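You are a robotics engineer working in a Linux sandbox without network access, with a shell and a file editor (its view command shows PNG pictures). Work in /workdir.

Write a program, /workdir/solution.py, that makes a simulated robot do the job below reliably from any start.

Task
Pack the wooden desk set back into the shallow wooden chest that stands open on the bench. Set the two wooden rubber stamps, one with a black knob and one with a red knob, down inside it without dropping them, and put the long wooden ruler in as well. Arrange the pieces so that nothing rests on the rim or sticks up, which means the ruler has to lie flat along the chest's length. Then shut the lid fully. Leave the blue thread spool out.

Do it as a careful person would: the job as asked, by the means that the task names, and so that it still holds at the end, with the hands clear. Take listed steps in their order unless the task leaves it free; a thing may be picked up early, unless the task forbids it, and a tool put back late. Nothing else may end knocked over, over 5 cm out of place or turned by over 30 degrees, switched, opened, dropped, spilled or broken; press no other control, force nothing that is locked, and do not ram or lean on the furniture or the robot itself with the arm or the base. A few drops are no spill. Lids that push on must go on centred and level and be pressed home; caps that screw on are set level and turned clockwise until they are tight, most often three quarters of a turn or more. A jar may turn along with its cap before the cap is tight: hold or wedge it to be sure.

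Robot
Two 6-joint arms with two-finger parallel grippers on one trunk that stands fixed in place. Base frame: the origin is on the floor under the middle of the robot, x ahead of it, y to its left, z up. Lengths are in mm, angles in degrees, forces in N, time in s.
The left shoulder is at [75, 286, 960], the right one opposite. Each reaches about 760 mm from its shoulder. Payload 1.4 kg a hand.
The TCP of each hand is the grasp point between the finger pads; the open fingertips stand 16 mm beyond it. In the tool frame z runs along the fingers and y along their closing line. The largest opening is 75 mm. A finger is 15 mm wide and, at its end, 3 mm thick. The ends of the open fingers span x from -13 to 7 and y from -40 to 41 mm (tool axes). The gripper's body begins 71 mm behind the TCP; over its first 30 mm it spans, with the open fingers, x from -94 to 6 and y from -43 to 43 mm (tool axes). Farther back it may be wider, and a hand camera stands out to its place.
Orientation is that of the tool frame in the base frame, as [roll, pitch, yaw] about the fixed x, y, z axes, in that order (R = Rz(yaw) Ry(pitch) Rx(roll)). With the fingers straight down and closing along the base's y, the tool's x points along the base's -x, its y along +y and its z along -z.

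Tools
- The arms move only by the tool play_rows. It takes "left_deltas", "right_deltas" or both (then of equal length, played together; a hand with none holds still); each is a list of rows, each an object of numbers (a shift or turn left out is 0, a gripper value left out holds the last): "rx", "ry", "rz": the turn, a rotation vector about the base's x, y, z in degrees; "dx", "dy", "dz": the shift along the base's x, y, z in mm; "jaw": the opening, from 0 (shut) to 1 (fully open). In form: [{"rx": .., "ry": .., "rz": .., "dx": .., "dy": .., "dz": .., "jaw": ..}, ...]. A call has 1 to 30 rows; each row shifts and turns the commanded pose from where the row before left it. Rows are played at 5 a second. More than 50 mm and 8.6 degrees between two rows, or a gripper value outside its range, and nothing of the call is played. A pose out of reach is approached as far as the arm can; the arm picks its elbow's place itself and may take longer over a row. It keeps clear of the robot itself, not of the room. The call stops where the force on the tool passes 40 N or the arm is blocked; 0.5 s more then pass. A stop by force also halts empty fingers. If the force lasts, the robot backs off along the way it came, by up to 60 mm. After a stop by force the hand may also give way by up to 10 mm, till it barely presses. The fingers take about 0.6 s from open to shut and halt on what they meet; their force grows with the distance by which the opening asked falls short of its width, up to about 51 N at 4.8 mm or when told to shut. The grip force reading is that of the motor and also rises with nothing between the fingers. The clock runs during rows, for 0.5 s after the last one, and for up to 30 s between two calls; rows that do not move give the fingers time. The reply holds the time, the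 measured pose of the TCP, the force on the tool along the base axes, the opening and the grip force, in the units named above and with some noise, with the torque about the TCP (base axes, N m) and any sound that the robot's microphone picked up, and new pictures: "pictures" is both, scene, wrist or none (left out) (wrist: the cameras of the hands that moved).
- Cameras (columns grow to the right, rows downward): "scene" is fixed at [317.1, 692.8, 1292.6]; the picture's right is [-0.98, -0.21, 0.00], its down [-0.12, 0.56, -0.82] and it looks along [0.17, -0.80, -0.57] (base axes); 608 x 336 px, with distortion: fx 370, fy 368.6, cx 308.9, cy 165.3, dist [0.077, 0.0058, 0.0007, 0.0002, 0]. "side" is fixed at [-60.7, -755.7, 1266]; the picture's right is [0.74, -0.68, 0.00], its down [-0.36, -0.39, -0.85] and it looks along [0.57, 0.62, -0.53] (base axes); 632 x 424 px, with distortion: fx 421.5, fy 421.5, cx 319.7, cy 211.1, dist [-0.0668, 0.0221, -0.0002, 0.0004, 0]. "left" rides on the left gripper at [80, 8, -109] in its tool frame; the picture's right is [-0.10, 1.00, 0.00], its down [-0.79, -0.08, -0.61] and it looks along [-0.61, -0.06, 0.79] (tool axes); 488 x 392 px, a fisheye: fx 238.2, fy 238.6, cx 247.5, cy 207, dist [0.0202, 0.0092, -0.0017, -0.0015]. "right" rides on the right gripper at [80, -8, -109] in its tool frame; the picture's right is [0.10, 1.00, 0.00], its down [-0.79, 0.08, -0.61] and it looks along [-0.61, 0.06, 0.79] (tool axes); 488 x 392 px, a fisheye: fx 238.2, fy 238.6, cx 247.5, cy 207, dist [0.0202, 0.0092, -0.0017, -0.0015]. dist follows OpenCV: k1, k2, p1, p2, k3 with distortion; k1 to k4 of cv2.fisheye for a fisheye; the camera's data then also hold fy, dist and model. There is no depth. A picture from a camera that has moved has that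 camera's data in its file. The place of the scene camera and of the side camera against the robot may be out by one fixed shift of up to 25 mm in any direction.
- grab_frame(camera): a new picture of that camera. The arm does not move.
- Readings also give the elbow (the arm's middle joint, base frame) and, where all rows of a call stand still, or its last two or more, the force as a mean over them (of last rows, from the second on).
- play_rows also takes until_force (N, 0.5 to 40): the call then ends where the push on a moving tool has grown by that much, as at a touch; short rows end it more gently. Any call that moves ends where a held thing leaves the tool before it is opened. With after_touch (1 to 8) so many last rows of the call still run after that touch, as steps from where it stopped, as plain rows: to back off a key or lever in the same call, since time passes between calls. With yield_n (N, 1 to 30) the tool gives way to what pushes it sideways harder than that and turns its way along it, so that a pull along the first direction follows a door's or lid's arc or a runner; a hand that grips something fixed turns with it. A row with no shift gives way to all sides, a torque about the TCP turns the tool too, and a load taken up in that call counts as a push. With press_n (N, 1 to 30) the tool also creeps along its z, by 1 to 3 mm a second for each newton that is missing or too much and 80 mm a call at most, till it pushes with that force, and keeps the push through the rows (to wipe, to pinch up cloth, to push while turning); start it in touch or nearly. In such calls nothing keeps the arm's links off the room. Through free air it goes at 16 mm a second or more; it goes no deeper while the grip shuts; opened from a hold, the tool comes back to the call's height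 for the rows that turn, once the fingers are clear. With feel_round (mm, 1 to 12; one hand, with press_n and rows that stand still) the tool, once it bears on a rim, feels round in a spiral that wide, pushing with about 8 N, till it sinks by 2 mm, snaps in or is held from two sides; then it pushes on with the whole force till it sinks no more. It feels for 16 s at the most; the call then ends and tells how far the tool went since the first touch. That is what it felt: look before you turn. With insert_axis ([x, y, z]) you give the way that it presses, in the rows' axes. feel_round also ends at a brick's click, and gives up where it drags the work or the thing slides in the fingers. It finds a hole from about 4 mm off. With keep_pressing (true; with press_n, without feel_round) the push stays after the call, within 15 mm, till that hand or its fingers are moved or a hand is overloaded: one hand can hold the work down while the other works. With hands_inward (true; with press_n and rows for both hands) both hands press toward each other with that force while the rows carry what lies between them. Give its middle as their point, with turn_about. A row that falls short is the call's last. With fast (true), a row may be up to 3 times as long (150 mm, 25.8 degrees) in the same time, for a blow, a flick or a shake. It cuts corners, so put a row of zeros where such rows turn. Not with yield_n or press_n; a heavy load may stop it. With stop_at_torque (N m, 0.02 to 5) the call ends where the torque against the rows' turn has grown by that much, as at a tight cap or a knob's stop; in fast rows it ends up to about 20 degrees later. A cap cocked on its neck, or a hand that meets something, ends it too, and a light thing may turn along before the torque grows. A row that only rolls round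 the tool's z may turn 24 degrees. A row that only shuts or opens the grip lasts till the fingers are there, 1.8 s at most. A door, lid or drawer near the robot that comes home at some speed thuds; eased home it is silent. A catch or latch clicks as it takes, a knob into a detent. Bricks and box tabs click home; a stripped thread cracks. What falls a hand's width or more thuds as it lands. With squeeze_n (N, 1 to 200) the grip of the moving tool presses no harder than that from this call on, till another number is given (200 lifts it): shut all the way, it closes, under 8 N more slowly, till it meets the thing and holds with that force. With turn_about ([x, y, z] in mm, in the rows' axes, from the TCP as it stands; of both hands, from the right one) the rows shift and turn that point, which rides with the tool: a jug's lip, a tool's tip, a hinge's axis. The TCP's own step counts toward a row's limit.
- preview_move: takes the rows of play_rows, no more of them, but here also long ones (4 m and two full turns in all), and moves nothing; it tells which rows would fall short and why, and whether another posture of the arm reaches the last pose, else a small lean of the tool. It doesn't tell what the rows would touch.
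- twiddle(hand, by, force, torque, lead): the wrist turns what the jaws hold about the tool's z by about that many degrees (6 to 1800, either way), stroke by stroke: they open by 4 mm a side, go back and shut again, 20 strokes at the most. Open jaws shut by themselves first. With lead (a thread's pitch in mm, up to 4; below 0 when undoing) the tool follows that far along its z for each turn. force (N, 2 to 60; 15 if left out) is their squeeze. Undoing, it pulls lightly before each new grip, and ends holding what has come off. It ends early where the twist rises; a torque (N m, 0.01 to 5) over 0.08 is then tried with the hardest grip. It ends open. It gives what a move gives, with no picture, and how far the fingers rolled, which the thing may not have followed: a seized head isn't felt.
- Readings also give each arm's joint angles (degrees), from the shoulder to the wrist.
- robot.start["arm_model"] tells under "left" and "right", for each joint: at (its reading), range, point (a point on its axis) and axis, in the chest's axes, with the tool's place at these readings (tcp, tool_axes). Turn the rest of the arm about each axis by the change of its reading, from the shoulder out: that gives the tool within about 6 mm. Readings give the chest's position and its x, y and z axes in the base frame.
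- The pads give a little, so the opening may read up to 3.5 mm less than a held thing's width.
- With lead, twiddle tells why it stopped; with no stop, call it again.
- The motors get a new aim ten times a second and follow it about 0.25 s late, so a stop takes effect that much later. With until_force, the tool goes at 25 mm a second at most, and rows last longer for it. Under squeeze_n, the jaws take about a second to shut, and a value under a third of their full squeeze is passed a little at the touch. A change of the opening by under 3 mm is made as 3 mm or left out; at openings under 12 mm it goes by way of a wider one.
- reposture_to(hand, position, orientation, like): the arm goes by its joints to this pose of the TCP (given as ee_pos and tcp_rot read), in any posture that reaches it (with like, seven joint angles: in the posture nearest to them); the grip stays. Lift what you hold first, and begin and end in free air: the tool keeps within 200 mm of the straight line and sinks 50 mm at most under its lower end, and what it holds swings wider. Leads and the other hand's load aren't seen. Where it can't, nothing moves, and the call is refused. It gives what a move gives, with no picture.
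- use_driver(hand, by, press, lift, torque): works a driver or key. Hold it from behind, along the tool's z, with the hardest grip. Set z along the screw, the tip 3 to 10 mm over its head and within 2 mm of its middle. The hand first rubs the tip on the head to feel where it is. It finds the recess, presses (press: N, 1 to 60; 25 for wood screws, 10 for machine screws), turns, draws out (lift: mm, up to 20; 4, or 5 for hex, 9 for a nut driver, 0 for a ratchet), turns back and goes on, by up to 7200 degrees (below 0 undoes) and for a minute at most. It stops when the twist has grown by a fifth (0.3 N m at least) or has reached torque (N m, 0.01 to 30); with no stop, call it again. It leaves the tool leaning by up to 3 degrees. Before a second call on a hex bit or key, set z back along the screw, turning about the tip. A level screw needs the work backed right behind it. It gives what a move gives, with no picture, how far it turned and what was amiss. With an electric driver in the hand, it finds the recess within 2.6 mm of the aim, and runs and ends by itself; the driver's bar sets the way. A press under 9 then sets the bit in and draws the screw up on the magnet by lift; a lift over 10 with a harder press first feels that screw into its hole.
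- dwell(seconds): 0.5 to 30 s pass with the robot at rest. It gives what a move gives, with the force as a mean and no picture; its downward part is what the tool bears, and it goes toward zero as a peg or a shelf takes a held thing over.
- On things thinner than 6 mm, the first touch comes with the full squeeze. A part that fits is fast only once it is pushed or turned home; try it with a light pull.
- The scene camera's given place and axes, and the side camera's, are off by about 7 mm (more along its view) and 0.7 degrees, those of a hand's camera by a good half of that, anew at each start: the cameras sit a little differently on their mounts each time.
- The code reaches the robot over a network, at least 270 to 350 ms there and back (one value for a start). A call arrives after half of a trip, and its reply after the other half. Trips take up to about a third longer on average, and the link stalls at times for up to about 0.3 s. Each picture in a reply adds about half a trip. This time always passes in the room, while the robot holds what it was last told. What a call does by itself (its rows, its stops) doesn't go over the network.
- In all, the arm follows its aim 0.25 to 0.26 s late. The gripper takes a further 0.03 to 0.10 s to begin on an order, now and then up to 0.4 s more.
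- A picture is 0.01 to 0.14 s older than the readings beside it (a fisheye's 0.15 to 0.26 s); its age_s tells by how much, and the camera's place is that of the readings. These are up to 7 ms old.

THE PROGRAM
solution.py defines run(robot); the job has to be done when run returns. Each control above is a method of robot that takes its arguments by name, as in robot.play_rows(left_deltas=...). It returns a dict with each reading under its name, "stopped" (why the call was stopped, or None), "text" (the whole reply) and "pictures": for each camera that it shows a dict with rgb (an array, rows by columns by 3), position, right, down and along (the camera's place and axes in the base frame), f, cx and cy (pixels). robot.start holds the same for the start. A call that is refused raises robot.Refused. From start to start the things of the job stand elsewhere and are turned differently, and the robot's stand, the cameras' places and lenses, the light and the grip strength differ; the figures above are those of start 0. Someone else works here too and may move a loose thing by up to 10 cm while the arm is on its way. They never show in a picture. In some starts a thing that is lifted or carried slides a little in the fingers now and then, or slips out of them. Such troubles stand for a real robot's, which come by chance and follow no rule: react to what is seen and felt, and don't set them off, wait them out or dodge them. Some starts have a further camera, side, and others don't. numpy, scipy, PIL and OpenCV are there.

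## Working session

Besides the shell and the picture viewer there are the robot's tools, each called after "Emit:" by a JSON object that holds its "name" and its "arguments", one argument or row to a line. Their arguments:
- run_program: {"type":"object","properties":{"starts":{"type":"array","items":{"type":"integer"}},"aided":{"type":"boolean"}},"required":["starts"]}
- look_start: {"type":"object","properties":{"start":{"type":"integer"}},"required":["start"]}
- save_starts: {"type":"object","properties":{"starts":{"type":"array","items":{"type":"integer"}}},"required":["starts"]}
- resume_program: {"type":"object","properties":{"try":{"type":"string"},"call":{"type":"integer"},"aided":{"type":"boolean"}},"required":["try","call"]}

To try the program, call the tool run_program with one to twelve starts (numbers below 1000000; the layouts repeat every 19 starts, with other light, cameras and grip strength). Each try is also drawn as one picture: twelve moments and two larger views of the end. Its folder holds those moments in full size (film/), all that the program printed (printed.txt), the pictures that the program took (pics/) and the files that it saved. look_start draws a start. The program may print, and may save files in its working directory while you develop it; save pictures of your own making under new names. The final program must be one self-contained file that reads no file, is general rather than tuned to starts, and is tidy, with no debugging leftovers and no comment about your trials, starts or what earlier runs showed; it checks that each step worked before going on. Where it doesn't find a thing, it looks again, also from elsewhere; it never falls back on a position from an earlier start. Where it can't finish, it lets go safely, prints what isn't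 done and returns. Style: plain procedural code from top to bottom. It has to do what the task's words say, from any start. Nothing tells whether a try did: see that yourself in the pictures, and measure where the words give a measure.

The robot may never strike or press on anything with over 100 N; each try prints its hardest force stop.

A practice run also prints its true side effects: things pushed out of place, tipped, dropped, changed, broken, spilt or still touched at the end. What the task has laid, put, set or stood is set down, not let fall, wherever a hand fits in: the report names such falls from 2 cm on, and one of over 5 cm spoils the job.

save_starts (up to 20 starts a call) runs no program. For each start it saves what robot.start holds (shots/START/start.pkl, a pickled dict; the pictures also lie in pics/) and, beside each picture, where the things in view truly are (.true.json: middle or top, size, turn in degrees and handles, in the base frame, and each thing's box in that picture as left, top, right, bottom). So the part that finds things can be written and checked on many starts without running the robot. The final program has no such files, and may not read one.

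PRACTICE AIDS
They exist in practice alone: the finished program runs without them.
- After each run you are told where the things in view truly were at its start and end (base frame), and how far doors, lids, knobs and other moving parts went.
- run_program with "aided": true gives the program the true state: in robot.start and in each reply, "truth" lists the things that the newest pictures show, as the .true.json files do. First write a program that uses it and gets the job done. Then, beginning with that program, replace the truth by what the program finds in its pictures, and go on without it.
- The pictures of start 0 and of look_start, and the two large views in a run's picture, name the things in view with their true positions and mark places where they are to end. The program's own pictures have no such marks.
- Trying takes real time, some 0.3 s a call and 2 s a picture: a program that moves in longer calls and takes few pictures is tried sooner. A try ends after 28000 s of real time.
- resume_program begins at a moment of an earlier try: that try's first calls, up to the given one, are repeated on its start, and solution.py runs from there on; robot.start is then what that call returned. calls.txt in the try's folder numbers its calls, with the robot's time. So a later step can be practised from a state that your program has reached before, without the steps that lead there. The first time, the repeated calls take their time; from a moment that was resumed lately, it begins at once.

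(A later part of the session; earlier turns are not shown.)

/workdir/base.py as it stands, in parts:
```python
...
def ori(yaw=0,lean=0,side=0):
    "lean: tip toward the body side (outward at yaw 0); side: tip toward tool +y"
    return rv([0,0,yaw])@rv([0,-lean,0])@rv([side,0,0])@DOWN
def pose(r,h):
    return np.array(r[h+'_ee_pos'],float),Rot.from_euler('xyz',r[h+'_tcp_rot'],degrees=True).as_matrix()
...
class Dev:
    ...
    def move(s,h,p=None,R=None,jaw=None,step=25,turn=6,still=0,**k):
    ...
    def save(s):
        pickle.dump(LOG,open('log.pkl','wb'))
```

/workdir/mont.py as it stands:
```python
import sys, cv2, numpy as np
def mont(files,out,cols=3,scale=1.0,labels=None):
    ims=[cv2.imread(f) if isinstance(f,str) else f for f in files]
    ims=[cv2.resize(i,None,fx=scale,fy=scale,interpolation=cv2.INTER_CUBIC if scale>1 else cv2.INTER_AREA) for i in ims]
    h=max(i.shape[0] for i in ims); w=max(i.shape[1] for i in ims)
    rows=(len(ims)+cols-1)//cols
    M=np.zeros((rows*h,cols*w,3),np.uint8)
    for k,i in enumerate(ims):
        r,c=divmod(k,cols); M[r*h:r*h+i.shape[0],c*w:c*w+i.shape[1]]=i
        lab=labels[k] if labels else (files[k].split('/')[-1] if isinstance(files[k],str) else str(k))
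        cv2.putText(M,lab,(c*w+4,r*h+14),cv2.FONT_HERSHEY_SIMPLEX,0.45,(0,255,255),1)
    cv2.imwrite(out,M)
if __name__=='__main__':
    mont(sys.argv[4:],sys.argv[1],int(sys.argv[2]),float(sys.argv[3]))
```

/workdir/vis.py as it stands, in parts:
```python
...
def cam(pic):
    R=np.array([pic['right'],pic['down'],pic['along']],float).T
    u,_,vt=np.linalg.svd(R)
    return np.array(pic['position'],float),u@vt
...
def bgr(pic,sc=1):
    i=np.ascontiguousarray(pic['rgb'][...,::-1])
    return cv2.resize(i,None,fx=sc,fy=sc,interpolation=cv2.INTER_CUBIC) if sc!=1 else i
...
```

View /workdir/v/a.png

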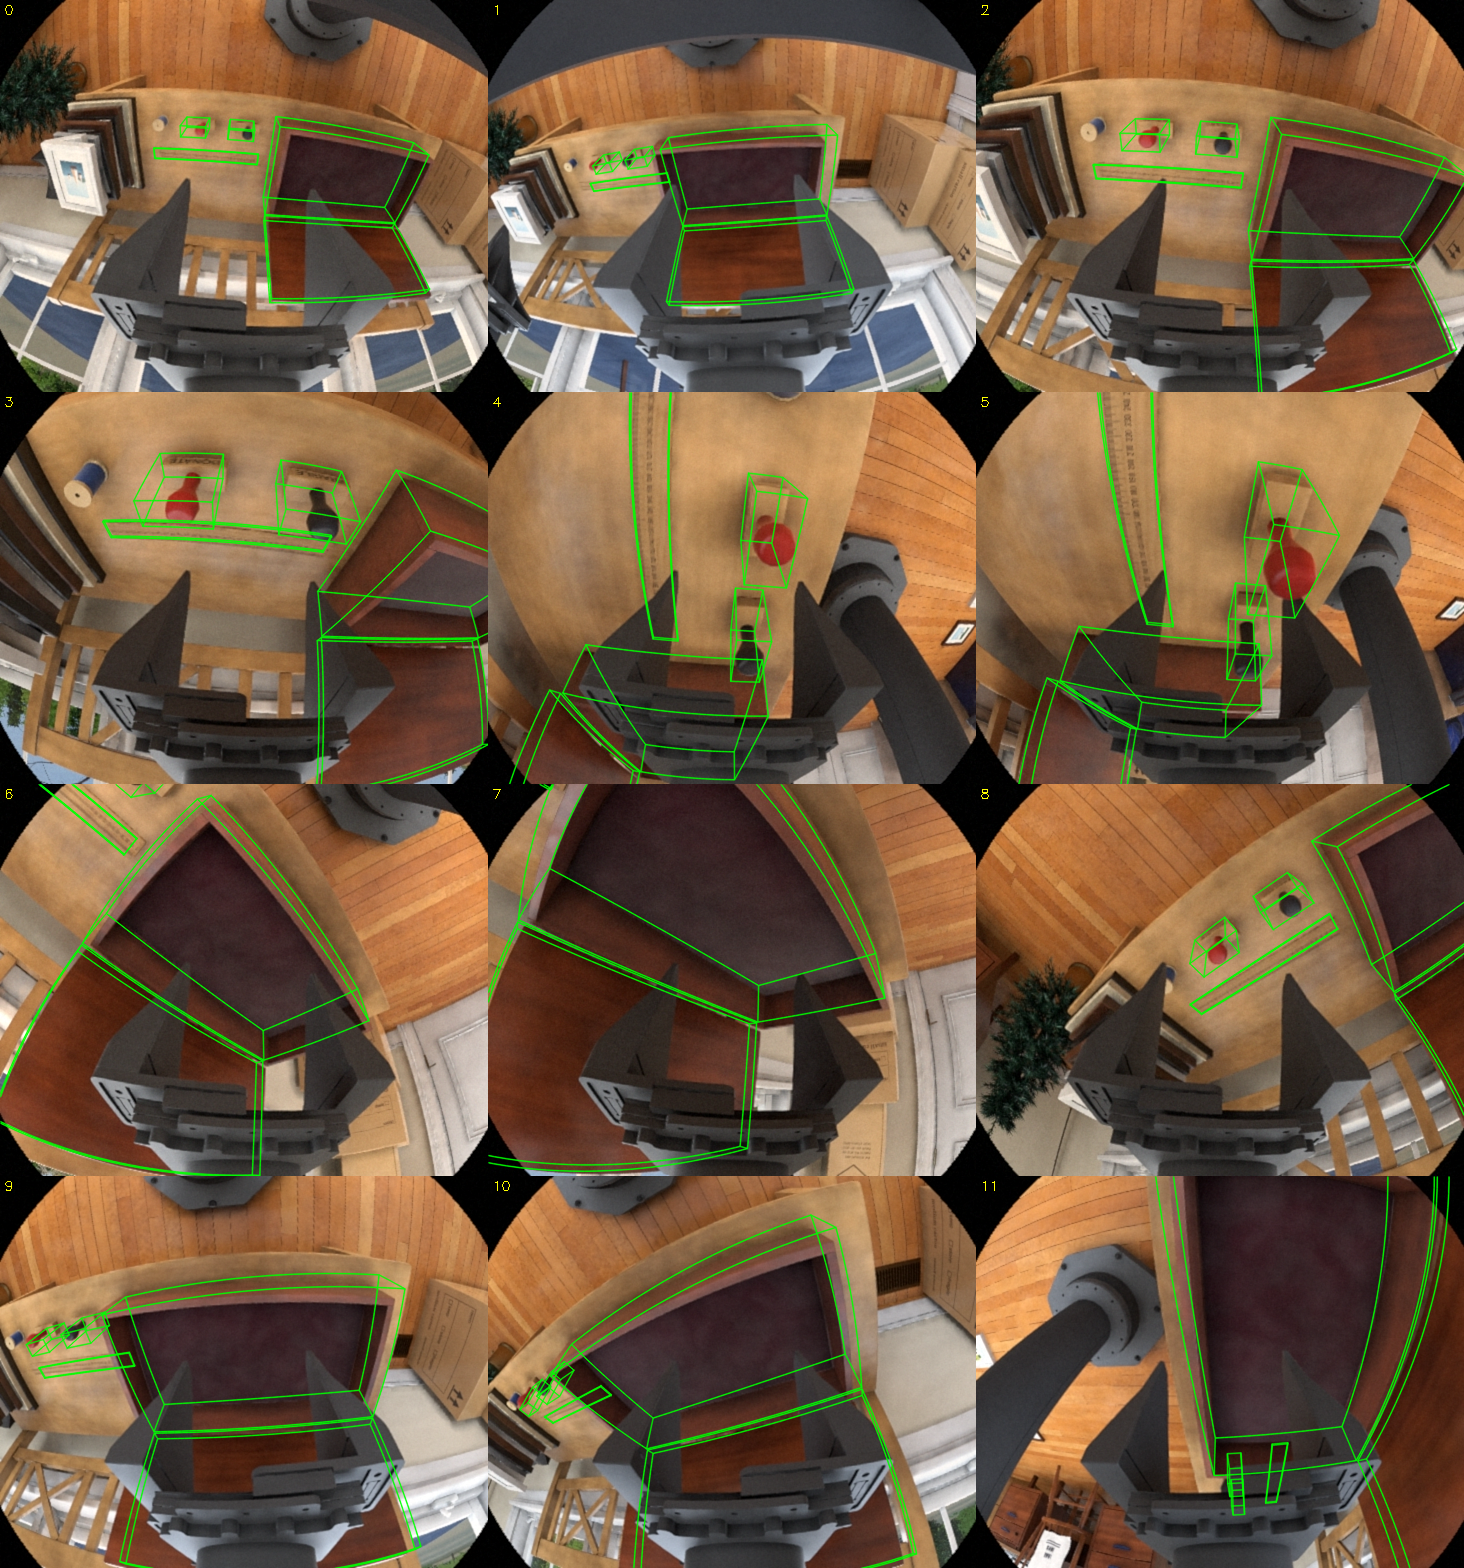

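```bash
cd /workdir; cat > kin.py <<'E'
import numpy as np
from base import *
def ik(h,p,R):
    "returns joint angles (6) and the stretch (shoulder to joint 4, max 516.3)"
    s=1 if h=='right' else -1
    B=np.array([60,-300*s,960.])
    W=p+R@np.array([-43.9,0,-166.5])-B
    psi=np.arctan2(W[1],W[0]); e=np.array([np.cos(psi),np.sin(psi),0]); n=np.array([-e[1],e[0],0])
    z=R[:,2]; el=np.arctan2(z[2],z@e)
    d=np.array([np.cos(el),np.sin(el)])
    J=np.array([W@e-20,W[2]])-74*d; D=np.linalg.norm(J)
    a,b=264.0,252.3
    c=np.clip((a*a+b*b-D*D)/(2*a*b),-1,1); inner=np.degrees(np.arccos(c))
    up=np.degrees(np.arctan2(J[1],J[0])+np.arccos(np.clip((a*a+D*D-b*b)/(2*a*D),-1,1)))
    fore=up-(180-inner)
    q2=90-up; q3=193.7-inner; q4=fore-np.degrees(el)-13.7
    q5=90+s*np.degrees(np.arcsin(z@n))
    ax5=-(e*-np.sin(el)+np.array([0,0,1])*np.cos(el))
    q6=np.degrees(np.arctan2(np.cross(ax5,R[:,0])@z,ax5@R[:,0]))*s
    return np.array([s*np.degrees(psi),q2,q3,q4,q5,q6]),D
if __name__=='__main__':
    import pickle
    L=pickle.load(open('runs/002_start0/log.pkl','rb'))
    for n,k,r in L[:22:3]:
        for h in('right','left'):
            q,D=ik(h,*pose(r,h)); print(h,(q-np.delete(r[h+'_joint angles'],2)).round(1),D.round())
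E
python3 kin.py; python3 - <<'E'
import sys; sys.path.insert(0,'/workdir')
from kin import *
def tipP(tip,R): return np.array(tip,float)-16*R[:,2]
print('pick at x, y offsets; yaw 90 / -90, lean, side')
for x in (540,520,500,490):
  for y in (-340,-240):
    for yaw in (90,-90):
      print(x,y,yaw,[int(ik('right',tipP((x,y,455),ori(yaw,l)),ori(yaw,l))[1]) for l in (-30,-15,0,15,30)])
print('place')
for x in (470,490,510):
  for y in (130,100,70,40):
    for s in (0,10,20,30):
      print(x,y,'side',s,[int(ik('right',tipP((x,y,470),ori(90,l,-s)),ori(90,l,-s))[1]) for l in (0,10,20,30,40)], ori(90,0,-s)[:,2].round(2))
E
```

```text
right [ 0.  -0.  -0.1  0.2  0.8  0. ] 382.0
left [ 0.   0.1 -0.2  0.2  1.   0. ] 423.0
right [-0.  -0.2  0.1 -0.   0.  -0. ] 388.0
left [ 0.   0.  -0.1  0.1  1.1  0. ] 422.0
right [ 0.  -0.2  0.2  0.   0.2  0. ] 419.0
left [ 0.   0.  -0.1  0.1  1.1  0. ] 422.0
right [-0.  -0.1  0.1 -0.   3.8 -0.1] 419.0
left [ 0.   0.  -0.1  0.1  1.1  0. ] 422.0
right [-0.  -0.  -0.   0.  -0.8 -0. ] 352.0
left [ 0.   0.  -0.1  0.1  1.1  0. ] 422.0
right [ 0.1 -0.  -0.   0.1  0.   0.1] 328.0
left [ 0.   0.  -0.1  0.1  1.1  0. ] 422.0
right [-0.  -0.  -0.   0.1  0.   0.1] 329.0
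left [-0.  -0.1  0.   0.1  0.6 -0. ] 419.0
right [-0.  -0.1 -0.   0.1  0.   0.1] 330.0
left [-0.  -0.1 -0.1  0.1  0.4 -0. ] 354.0
pick at x, y offsets; yaw 90 / -90, lean, side
540 -340 90 [560, 535, 522, 523, 539]
540 -340 -90 [583, 550, 529, 520, 525]
540 -240 90 [591, 556, 532, 521, 523]
540 -240 -90 [555, 533, 523, 526, 544]
520 -340 90 [543, 518, 505, 506, 522]
520 -340 -90 [568, 534, 511, 502, 507]
520 -240 90 [575, 540, 515, 503, 506]
520 -240 -90 [539, 516, 505, 509, 527]
500 -340 90 [527, 501, 488, 489, 505]
500 -340 -90 [552, 517, 494, 485, 490]
500 -240 90 [560, 523, 498, 486, 488]
500 -240 -90 [523, 499, 488, 492, 511]
490 -340 90 [519, 493, 479, 480, 497]
490 -340 -90 [545, 509, 486, 476, 482]
490 -240 90 [552, 515, 490, 477, 480]
490 -240 -90 [515, 490, 479, 483, 502]
place
470 130 side 0 [650, 617, 588, 564, 545] [ 0.  0. -1.]
470 130 side 10 [624, 591, 562, 539, 522] [ 0.17 -0.   -0.98]
470 130 side 20 [604, 572, 544, 522, 507] [ 0.34 -0.   -0.94]
470 130 side 30 [589, 559, 534, 514, 500] [ 0.5  -0.   -0.87]
470 100 side 0 [629, 597, 569, 546, 530] [ 0.  0. -1.]
470 100 side 10 [603, 571, 543, 521, 505] [ 0.17 -0.   -0.98]
470 100 side 20 [582, 551, 524, 503, 489] [ 0.34 -0.   -0.94]
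470 100 side 30 [566, 538, 513, 495, 482] [ 0.5  -0.   -0.87]
470 70 side 0 [609, 578, 552, 530, 515] [ 0.  0. -1.]
470 70 side 10 [582, 551, 525, 504, 490] [ 0.17 -0.   -0.98]
470 70 side 20 [560, 530, 505, 486, 473] [ 0.34 -0.   -0.94]
470 70 side 30 [545, 517, 494, 476, 466] [ 0.5  -0.   -0.87]
470 40 side 0 [589, 560, 535, 516, 502] [ 0.  0. -1.]
470 40 side 10 [562, 532, 507, 488, 475] [ 0.17 -0.   -0.98]
470 40 side 20 [539, 511, 487, 469, 458] [ 0.34 -0.   -0.94]
470 40 side 30 [523, 497, 475, 459, 450] [ 0.5  -0.   -0.87]
490 130 side 0 [662, 630, 601, 577, 559] [ 0.  0. -1.]
490 130 side 10 [636, 604, 575, 552, 535] [ 0.17 -0.   -0.98]
490 130 side 20 [615, 583, 556, 534, 519] [ 0.34 -0.   -0.94]
490 130 side 30 [599, 570, 544, 525, 511] [ 0.5  -0.   -0.87]
490 100 side 0 [641, 610, 583, 561, 544] [ 0.  0. -1.]
490 100 side 10 [615, 583, 556, 534, 519] [ 0.17 -0.   -0.98]
490 100 side 20 [593, 562, 536, 516, 502] [ 0.34 -0.   -0.94]
490 100 side 30 [576, 548, 524, 506, 494] [ 0.5  -0.   -0.87]
490 70 side 0 [622, 592, 566, 545, 530] [ 0.  0. -1.]
490 70 side 10 [594, 564, 538, 518, 504] [ 0.17 -0.   -0.98]
490 70 side 20 [572, 542, 518, 498, 486] [ 0.34 -0.   -0.94]
490 70 side 30 [555, 528, 505, 488, 477] [ 0.5  -0.   -0.87]
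490 40 side 0 [603, 574, 550, 531, 517] [ 0.  0. -1.]
490 40 side 10 [574, 546, 521, 502, 490] [ 0.17 -0.   -0.98]
490 40 side 20 [551, 523, 500, 482, 471] [ 0.34 -0.   -0.94]
490 40 side 30 [534, 508, 487, 471, 462] [ 0.5  -0.   -0.87]
510 130 side 0 [675, 643, 615, 592, 574] [ 0.  0. -1.]
510 130 side 10 [648, 616, 588, 565, 548] [ 0.17 -0.   -0.98]
510 130 side 20 [626, 595, 568, 546, 531] [ 0.34 -0.   -0.94]
510 130 side 30 [609, 580, 556, 536, 523] [ 0.5  -0.   -0.87]
510 100 side 0 [655, 624, 597, 575, 559] [ 0.  0. -1.]
510 100 side 10 [627, 596, 570, 548, 532] [ 0.17 -0.   -0.98]
510 100 side 20 [604, 574, 549, 529, 515] [ 0.34 -0.   -0.94]
510 100 side 30 [587, 559, 536, 518, 505] [ 0.5  -0.   -0.87]
510 70 side 0 [635, 606, 581, 560, 545] [ 0.  0. -1.]
510 70 side 10 [607, 577, 552, 532, 518] [ 0.17 -0.   -0.98]
510 70 side 20 [583, 555, 530, 512, 499] [ 0.34 -0.   -0.94]
510 70 side 30 [566, 539, 517, 500, 489] [ 0.5  -0.   -0.87]
510 40 side 0 [617, 589, 565, 546, 533] [ 0.  0. -1.]
510 40 side 10 [588, 559, 535, 517, 504] [ 0.17 -0.   -0.98]
510 40 side 20 [563, 536, 513, 496, 485] [ 0.34 -0.   -0.94]
510 40 side 30 [545, 520, 499, 484, 474] [ 0.5  -0.   -0.87]
```

```bash
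cd /workdir; sed -i 's/q5=90+s\*np/q5=90-s*np/' kin.py; python3 - <<'E'
from vis import *
ims=[]
for s in (2,5,9,17):
    p=pickle.load(open(f'shots/{s}/start.pkl','rb'))['pictures']['right']
    l=np.log(cv2.GaussianBlur(p['rgb'].astype(np.float32),(0,0),0.8)+6)
    u=l[...,1]-l[...,0]; v=l[...,2]-l[...,1]
    f=lambda a,lo,hi: cv2.applyColorMap((np.clip((a-lo)/(hi-lo),0,1)*255).astype(np.uint8),cv2.COLORMAP_TURBO)
    ims+=[bgr(p),f(u,-1.1,0.1),f(v,-0.9,0.4)]
mont(ims,'v/a.png',3)
for s in range(19):
    d=pickle.load(open(f'shots/{s}/start.pkl','rb'))
    for h in('right','left'):
        p=d['pictures'][h]; t,R=cam(p); tp,TR=pose(d,h)
        print(s,h,p['rgb'].shape,p['f'],p['fy'],p['cx'],p['cy'],p['dist'],((t-tp)@TR).round(1),(TR.T@R)[:,2].round(3),p['rgb'][330:345,230:250].mean((0,1)).round())
E
```

```text
0 right (392, 488, 3) 238.2 238.6 247.5 207.0 [ 0.0202  0.0092 -0.0017 -0.0015] [  81.1   -6.4 -110.2] [-0.61   0.061  0.79 ] [54. 51. 49.]
0 left (392, 488, 3) 238.2 238.6 247.5 207.0 [ 0.0202  0.0092 -0.0017 -0.0015] [  80.6    6.7 -108.9] [-0.61 -0.06  0.79] [65. 65. 68.]
1 right (392, 488, 3) 238.2 238.6 247.5 207.0 [ 0.0202  0.0092 -0.0017 -0.0015] [  80.6   -6.2 -110.1] [-0.611  0.059  0.789] [59. 58. 55.]
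1 left (392, 488, 3) 238.2 238.6 247.5 207.0 [ 0.0202  0.0092 -0.0017 -0.0015] [  80.4    6.4 -109. ] [-0.61 -0.06  0.79] [69. 69. 67.]
2 right (392, 488, 3) 238.2 238.6 247.5 207.0 [ 0.0202  0.0092 -0.0017 -0.0015] [  80.1   -8.9 -109.7] [-0.61   0.058  0.79 ] [37. 37. 39.]
2 left (392, 488, 3) 238.2 238.6 247.5 207.0 [ 0.0202  0.0092 -0.0017 -0.0015] [  79.4    8.7 -109.1] [-0.609 -0.061  0.791] [41. 43. 46.]
3 right (392, 488, 3) 238.2 238.6 247.5 207.0 [ 0.0202  0.0092 -0.0017 -0.0015] [  81.4   -7.9 -110.1] [-0.609  0.061  0.791] [59. 61. 66.]
3 left (392, 488, 3) 238.2 238.6 247.5 207.0 [ 0.0202  0.0092 -0.0017 -0.0015] [  79.4    7.1 -108.9] [-0.61  -0.059  0.79 ] [60. 62. 64.]
4 right (392, 488, 3) 238.2 238.6 247.5 207.0 [ 0.0202  0.0092 -0.0017 -0.0015] [  80.5   -8.9 -110.1] [-0.609  0.059  0.791] [41. 41. 39.]
4 left (392, 488, 3) 238.2 238.6 247.5 207.0 [ 0.0202  0.0092 -0.0017 -0.0015] [  79.2    8.7 -108.7] [-0.609 -0.061  0.791] [46. 45. 42.]
5 right (392, 488, 3) 238.2 238.6 247.5 207.0 [ 0.0202  0.0092 -0.0017 -0.0015] [  80.5   -6.7 -110.1] [-0.608  0.06   0.791] [63. 60. 59.]
5 left (392, 488, 3) 238.2 238.6 247.5 207.0 [ 0.0202  0.0092 -0.0017 -0.0015] [  80.3    6.7 -109.3] [-0.608 -0.059  0.792] [59. 59. 61.]
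6 right (392, 488, 3) 238.2 238.6 247.5 207.0 [ 0.0202  0.0092 -0.0017 -0.0015] [  81.1   -9.5 -110.6] [-0.608  0.06   0.792] [40. 38. 36.]
6 left (392, 488, 3) 238.2 238.6 247.5 207.0 [ 0.0202  0.0092 -0.0017 -0.0015] [  78.8    8.4 -109. ] [-0.608 -0.06   0.792] [64. 65. 65.]
7 right (392, 488, 3) 238.2 238.6 247.5 207.0 [ 0.0202  0.0092 -0.0017 -0.0015] [  80.8   -7.  -110.6] [-0.608  0.059  0.791] [55. 50. 45.]
7 left (392, 488, 3) 238.2 238.6 247.5 207.0 [ 0.0202  0.0092 -0.0017 -0.0015] [  80.    7. -109.] [-0.609 -0.061  0.791] [98. 99. 96.]
8 right (392, 488, 3) 238.2 238.6 247.5 207.0 [ 0.0202  0.0092 -0.0017 -0.0015] [  80.2   -9.7 -110.5] [-0.611  0.059  0.789] [58. 56. 58.]
8 left (392, 488, 3) 238.2 238.6 247.5 207.0 [ 0.0202  0.0092 -0.0017 -0.0015] [  79.2    9.  -108.6] [-0.61  -0.059  0.791] [62. 53. 46.]
9 right (392, 488, 3) 238.2 238.6 247.5 207.0 [ 0.0202  0.0092 -0.0017 -0.0015] [  79.6   -9.5 -110.1] [-0.609  0.06   0.791] [76. 77. 77.]
9 left (392, 488, 3) 238.2 238.6 247.5 207.0 [ 0.0202  0.0092 -0.0017 -0.0015] [  79.8    9.3 -109. ] [-0.61  -0.059  0.79 ] [87. 86. 85.]
10 right (392, 488, 3) 238.2 238.6 247.5 207.0 [ 0.0202  0.0092 -0.0017 -0.0015] [  78.8   -8.6 -110.3] [-0.61   0.058  0.79 ] [49. 53. 55.]
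10 left (392, 488, 3) 238.2 238.6 247.5 207.0 [ 0.0202  0.0092 -0.0017 -0.0015] [  80.5    9.1 -108.9] [-0.61  -0.062  0.79 ] [55. 61. 64.]
11 right (392, 488, 3) 238.2 238.6 247.5 207.0 [ 0.0202  0.0092 -0.0017 -0.0015] [  81.2   -8.2 -110.1] [-0.608  0.061  0.791] [33. 31. 29.]
11 left (392, 488, 3) 238.2 238.6 247.5 207.0 [ 0.0202  0.0092 -0.0017 -0.0015] [  79.2    7.4 -108.7] [-0.609 -0.059  0.791] [59. 57. 54.]
12 right (392, 488, 3) 238.2 238.6 247.5 207.0 [ 0.0202  0.0092 -0.0017 -0.0015] [  79.4   -7.1 -110. ] [-0.609  0.061  0.791] [50. 54. 57.]
12 left (392, 488, 3) 238.2 238.6 247.5 207.0 [ 0.0202  0.0092 -0.0017 -0.0015] [  81.     8.  -109.2] [-0.61  -0.059  0.791] [51. 51. 52.]
13 right (392, 488, 3) 238.2 238.6 247.5 207.0 [ 0.0202  0.0092 -0.0017 -0.0015] [  81.4   -9.  -110.5] [-0.608  0.06   0.792] [45. 44. 46.]
13 left (392, 488, 3) 238.2 238.6 247.5 207.0 [ 0.0202  0.0092 -0.0017 -0.0015] [  79.     8.3 -108.9] [-0.608 -0.06   0.791] [44. 45. 47.]
14 right (392, 488, 3) 238.2 238.6 247.5 207.0 [ 0.0202  0.0092 -0.0017 -0.0015] [  80.    -6.5 -109.9] [-0.608  0.06   0.791] [50. 50. 52.]
14 left (392, 488, 3) 238.2 238.6 247.5 207.0 [ 0.0202  0.0092 -0.0017 -0.0015] [  80.8    7.1 -109. ] [-0.609 -0.06   0.791] [58. 64. 70.]
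15 right (392, 488, 3) 238.2 238.6 247.5 207.0 [ 0.0202  0.0092 -0.0017 -0.0015] [  81.6   -8.4 -110. ] [-0.61  0.06  0.79] [37. 39. 40.]
15 left (392, 488, 3) 238.2 238.6 247.5 207.0 [ 0.0202  0.0092 -0.0017 -0.0015] [  79.2    7.5 -108.9] [-0.61  -0.059  0.791] [74. 73. 74.]
16 right (392, 488, 3) 238.2 238.6 247.5 207.0 [ 0.0202  0.0092 -0.0017 -0.0015] [  80.8   -9.2 -110.2] [-0.608  0.06   0.792] [42. 41. 39.]
16 left (392, 488, 3) 238.2 238.6 247.5 207.0 [ 0.0202  0.0092 -0.0017 -0.0015] [  79.     8.2 -108.8] [-0.609 -0.06   0.791] [40. 39. 37.]
17 right (392, 488, 3) 238.2 238.6 247.5 207.0 [ 0.0202  0.0092 -0.0017 -0.0015] [  79.1   -8.4 -110.1] [-0.611  0.061  0.789] [67. 69. 74.]
17 left (392, 488, 3) 238.2 238.6 247.5 207.0 [ 0.0202  0.0092 -0.0017 -0.0015] [  80.7    9.1 -109.1] [-0.611 -0.059  0.79 ] [ 94.  99. 107.]
18 right (392, 488, 3) 238.2 238.6 247.5 207.0 [ 0.0202  0.0092 -0.0017 -0.0015] [  79.7   -9.  -110.1] [-0.61  0.06  0.79] [54. 56. 58.]
18 left (392, 488, 3) 238.2 238.6 247.5 207.0 [ 0.0202  0.0092 -0.0017 -0.0015] [  80.     9.1 -108.9] [-0.609 -0.059  0.791] [56. 60. 63.]
```

View /workdir/v/a.png

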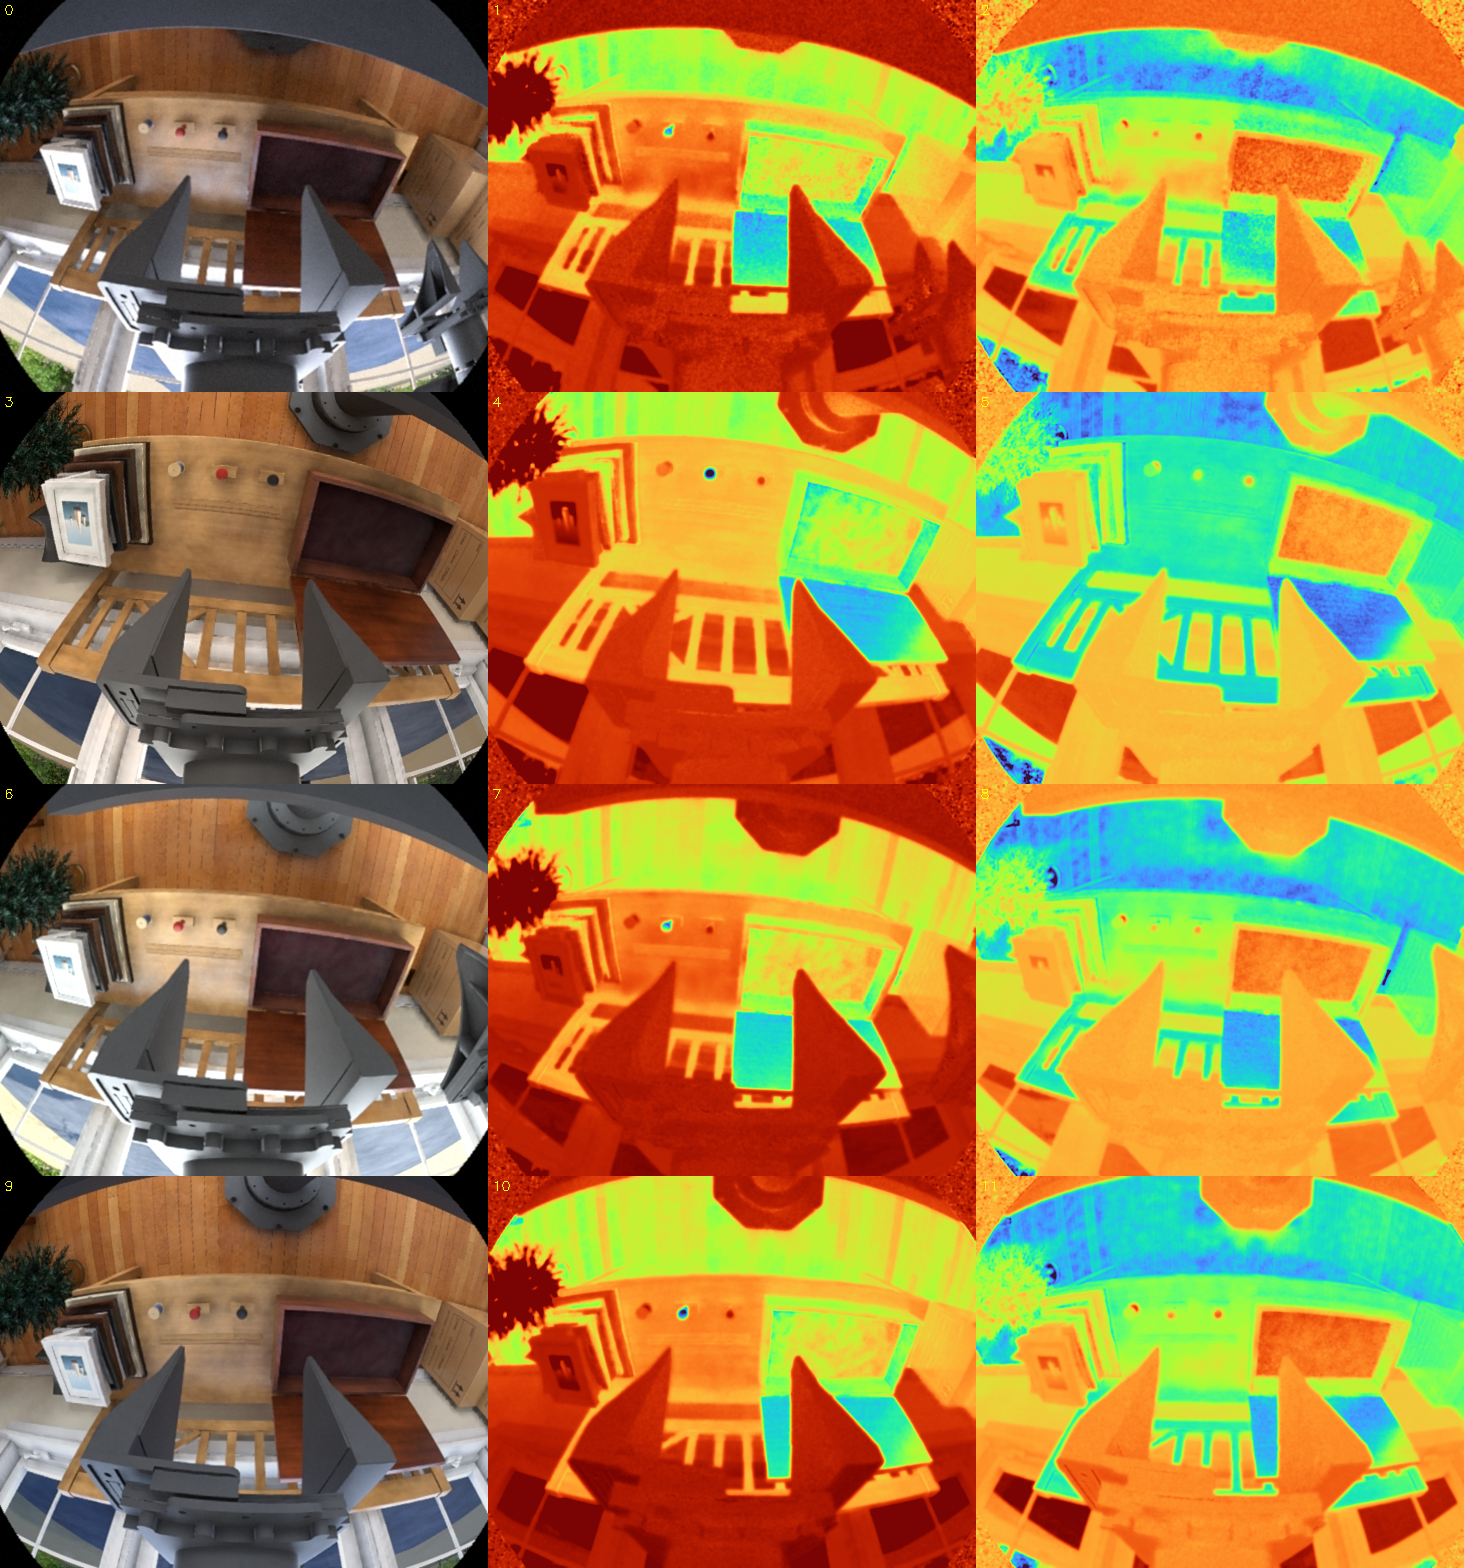

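```bash
cd /workdir; cat >> base.py <<'E'
def tr(r):
    for t in r.get('truth',[]):
        if t['name'] in('rubber stamp','ruler'): print('     ',t['name'],t['centre'],t['yaw'],t['tilt'],t['foot_top_z'])
        if 'now' in t: print('      lid',t['now'])
E
cat > e2.py <<'E'
def run(robot):
    d=Dev(robot); h='right'
    try:
        d.move('left',(250,330,1000),ori(0))
        for y,to in((-240,(560,-60)),(-360,(560,-10))):
            R=ori(0,25); k=np.array([440,y,514.])
            d.move(h,k-120*R[:,2],R,jaw=1,pictures='wrist')
            d.move(h,k-50*R[:,2],R,pictures='wrist',step=12)
            d.move(h,k-[0,0,3],R,pictures='wrist',step=8)
            r=d.move(h,jaw=0,squeeze_n=25,still=4,pictures='wrist'); tr(r)
            r=d.move(h,k+[0,0,130],pictures='wrist',step=12); tr(r)
            R=ori(30,25)
            r=d.move(h,(*to,650),R,pictures='both'); tr(r)
            r=d.move(h,(*to,545),R,step=15,pictures='wrist'); tr(r)
            for z in (535,528,521,514):
                r=d.move(h,(*to,z),R,step=4,still=2,pictures='wrist'); tr(r)
            r=d.move(h,jaw=0.8,still=3,pictures='wrist'); tr(r)
            r=d.move(h,np.array((*to,520))-120*R[:,2],pictures='wrist',step=12); tr(r)
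            d.move(h,(420,-150,680),ori(0,25))
        R=ori(0,20)
        d.move(h,(580,-340,540),R,jaw=0.8,pictures='wrist')
        for z in (490,478,470,462,455):
            r=d.move(h,(580,-340,z),R,step=6,still=2,pictures='wrist'); tr(r)
        for x in (560,540,520,500):
            r=d.move(h,(x,-340,455),R,step=5,still=2,pictures='wrist'); tr(r)
        r=d.move(h,(505,-340,560),R,step=10,pictures='wrist'); tr(r)
    finally:
        d.save()
E
cat base.py e2.py > solution.py
```

```text
(no output)
```

Emit:
{"name": "run_program", "arguments": {
  "starts": [0],
  "aided": true
}}

```text
start 0: the program ran to its end; ended at 101 s after 40 calls; force stops 0; side effects: none; picture: runs/003_start0/film.png
truly, at the start (base frame, mm): rubber stamp middle [440.0, -240.0, 492.0], turned -90.0 degrees; silverware chest top [540.0, 85.0, 468.0], turned -90.0 degrees; rubber stamp middle [440.0, -360.0, 492.0], turned -90.0 degrees; ruler middle [540.0, -340.0, 456.0], turned -90.0 degrees; silverware chest lid middle [693.0, 85.0, 681.0], turned to 92.0 degrees (shut 0.0, open 92.0)
truly, at the end (base frame, mm): rubber stamp middle [559.0, -71.0, 504.0], turned -61.0 degrees; silverware chest top [540.0, 85.0, 468.0], turned -90.0 degrees; rubber stamp middle [579.0, 32.0, 482.0], turned -27.0 degrees; ruler middle [612.0, -356.0, 456.0], turned -88.0 degrees; silverware chest lid middle [693.0, 85.0, 681.0], turned to 92.0 degrees (shut 0.0, open 92.0); thread spool middle [440.0, -480.0, 477.0], turned -90.0 degrees; wooden bench middle [592.0, -185.0, 431.0], turned -90.0 degrees; picture frame middle [528.0, -665.0, 594.0], turned -87.0 degrees; picture frame middle [510.0, -671.0, 571.0], turned -92.0 degrees; picture frame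 middle [513.0, -671.0, 530.0], turned -91.0 degrees; picture frame middle [526.0, -668.0, 658.0], turned -94.0 degrees; picture frame middle [518.0, -677.0, 550.0], turned -89.0 degrees; picture frame middle [518.0, -678.0, 614.0], turned -95.0 degrees; picture frame middle [512.0, -673.0, 507.0], turned -88.0 degrees; picture frame middle [513.0, -674.0, 486.0], turned -90.0 degrees; picture frame middle [524.0, -688.0, 635.0], turned -84.0 degrees
truly, parts that move: silverware chest lid turns from 0 (shut) to 92 (open) degrees: 92 at the start, 92 to 92 on the way, 92 at the end
03.9, 0.0, 38.0, 17.0, 88.5, -4.5]
      rubber stamp [559.0, -71.0, 504.0] -61.0 0 [467.0, 542.0]
      rubber stamp [579.0, 32.0, 482.0] -27.0 90 [467.0, 497.0]
      ruler [612.0, -356.0, 456.0] -88.0 0 [455.0, 458.0]
      lid 92.0
right t 88.2 cmd [ 580. -340.  455.] err [-1.8 -4.1 37.9] [-0.2 -1.1 -0.2] F [-0.5, 0.9, 0.8] T [-0.03, 0.0, -0.06] gap 60.1 0.0 q [-5.0, 106.6, 0.0, 34.0, 18.3, 88.5, -4.5]
      rubber stamp [559.0, -71.0, 504.0] -61.0 0 [467.0, 542.0]
      rubber stamp [579.0, 32.0, 482.0] -27.0 90 [467.0, 497.0]
      ruler [612.0, -356.0, 456.0] -88.0 0 [455.0, 458.0]
      lid 92.0
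right t 90.4 cmd [ 560. -340.  455.] err [-13.2  -1.6  26.2] [-0.1  0.5 -0.2] F [4.8, -0.2, -4.5] T [-0.03, 0.09, -0.06] gap 60.1 0.0 q [-5.0, 101.5, 0.0, 49.4, 9.6, 88.4, -4.6]
      rubber stamp [559.0, -71.0, 504.0] -61.0 0 [467.0, 542.0]
      rubber stamp [579.0, 32.0, 482.0] -27.0 90 [467.0, 497.0]
      ruler [612.0, -356.0, 456.0] -88.0 0 [455.0, 458.0]
      lid 92.0
right t 92.6 cmd [ 540. -340.  455.] err [-15.4  -1.9  25.4] [ 0.   0.7 -0.2] F [4.3, -0.1, -4.0] T [0.0, 0.02, -0.02] gap 60.1 0.0 q [-5.3, 97.2, 0.0, 60.9, 2.6, 88.3, -4.8]
      rubber stamp [559.0, -71.0, 504.0] -61.0 0 [467.0, 542.0]
      rubber stamp [579.0, 32.0, 482.0] -27.0 90 [467.0, 497.0]
      ruler [612.0, -356.0, 456.0] -88.0 0 [455.0, 458.0]
      lid 92.0
right t 94.8 cmd [ 520. -340.  455.] err [-14.4  -1.8  25.9] [ 0.   0.7 -0.2] F [3.4, -1.6, -4.0] T [-0.03, 0.03, -0.03] gap 60.1 0.1 q [-5.5, 94.2, 0.0, 69.5, -2.9, 88.3, -5.0]
      rubber stamp [559.0, -71.0, 504.0] -61.0 0 [467.0, 542.0]
      rubber stamp [579.0, 32.0, 482.0] -27.0 90 [467.0, 497.0]
      ruler [612.0, -356.0, 456.0] -88.0 0 [455.0, 458.0]
      lid 92.0
right t 97.0 cmd [ 500. -340.  455.] err [-14.1  -1.7  26.8] [ 0.   0.7 -0.2] F [3.3, 0.3, -4.9] T [-0.04, 0.09, -0.07] gap 60.1 0.1 q [-5.8, 91.8, 0.0, 77.1, -8.1, 88.2, -5.3]
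      rubber stamp [559.0, -71.0, 504.0] -61.0 0 [467.0, 542.0]
      rubber stamp [579.0, 32.0, 482.0] -27.0 90 [467.0, 497.0]
      ruler [612.0, -356.0, 456.0] -88.0 0 [455.0, 458.0]
      lid 92.0
right t 100.3 cmd [ 505. -340.  560.] err [-9.5 -2.8 25.9] [-0.1  0.  -0.2] F [4.6, 1.1, -6.4] T [-0.04, -0.02, -0.06] gap 60.1 0.1 q [-5.8, 71.3, 0.0, 92.2, -3.4, 88.1, -5.3]
      rubber stamp [559.0, -71.0, 504.0] -61.0 0 [467.0, 542.0]
      rubber stamp [579.0, 32.0, 482.0] -27.0 90 [467.0, 497.0]
      ruler [612.0, -356.0, 456.0] -88.0 0 [455.0, 458.0]
      lid 92.0
```

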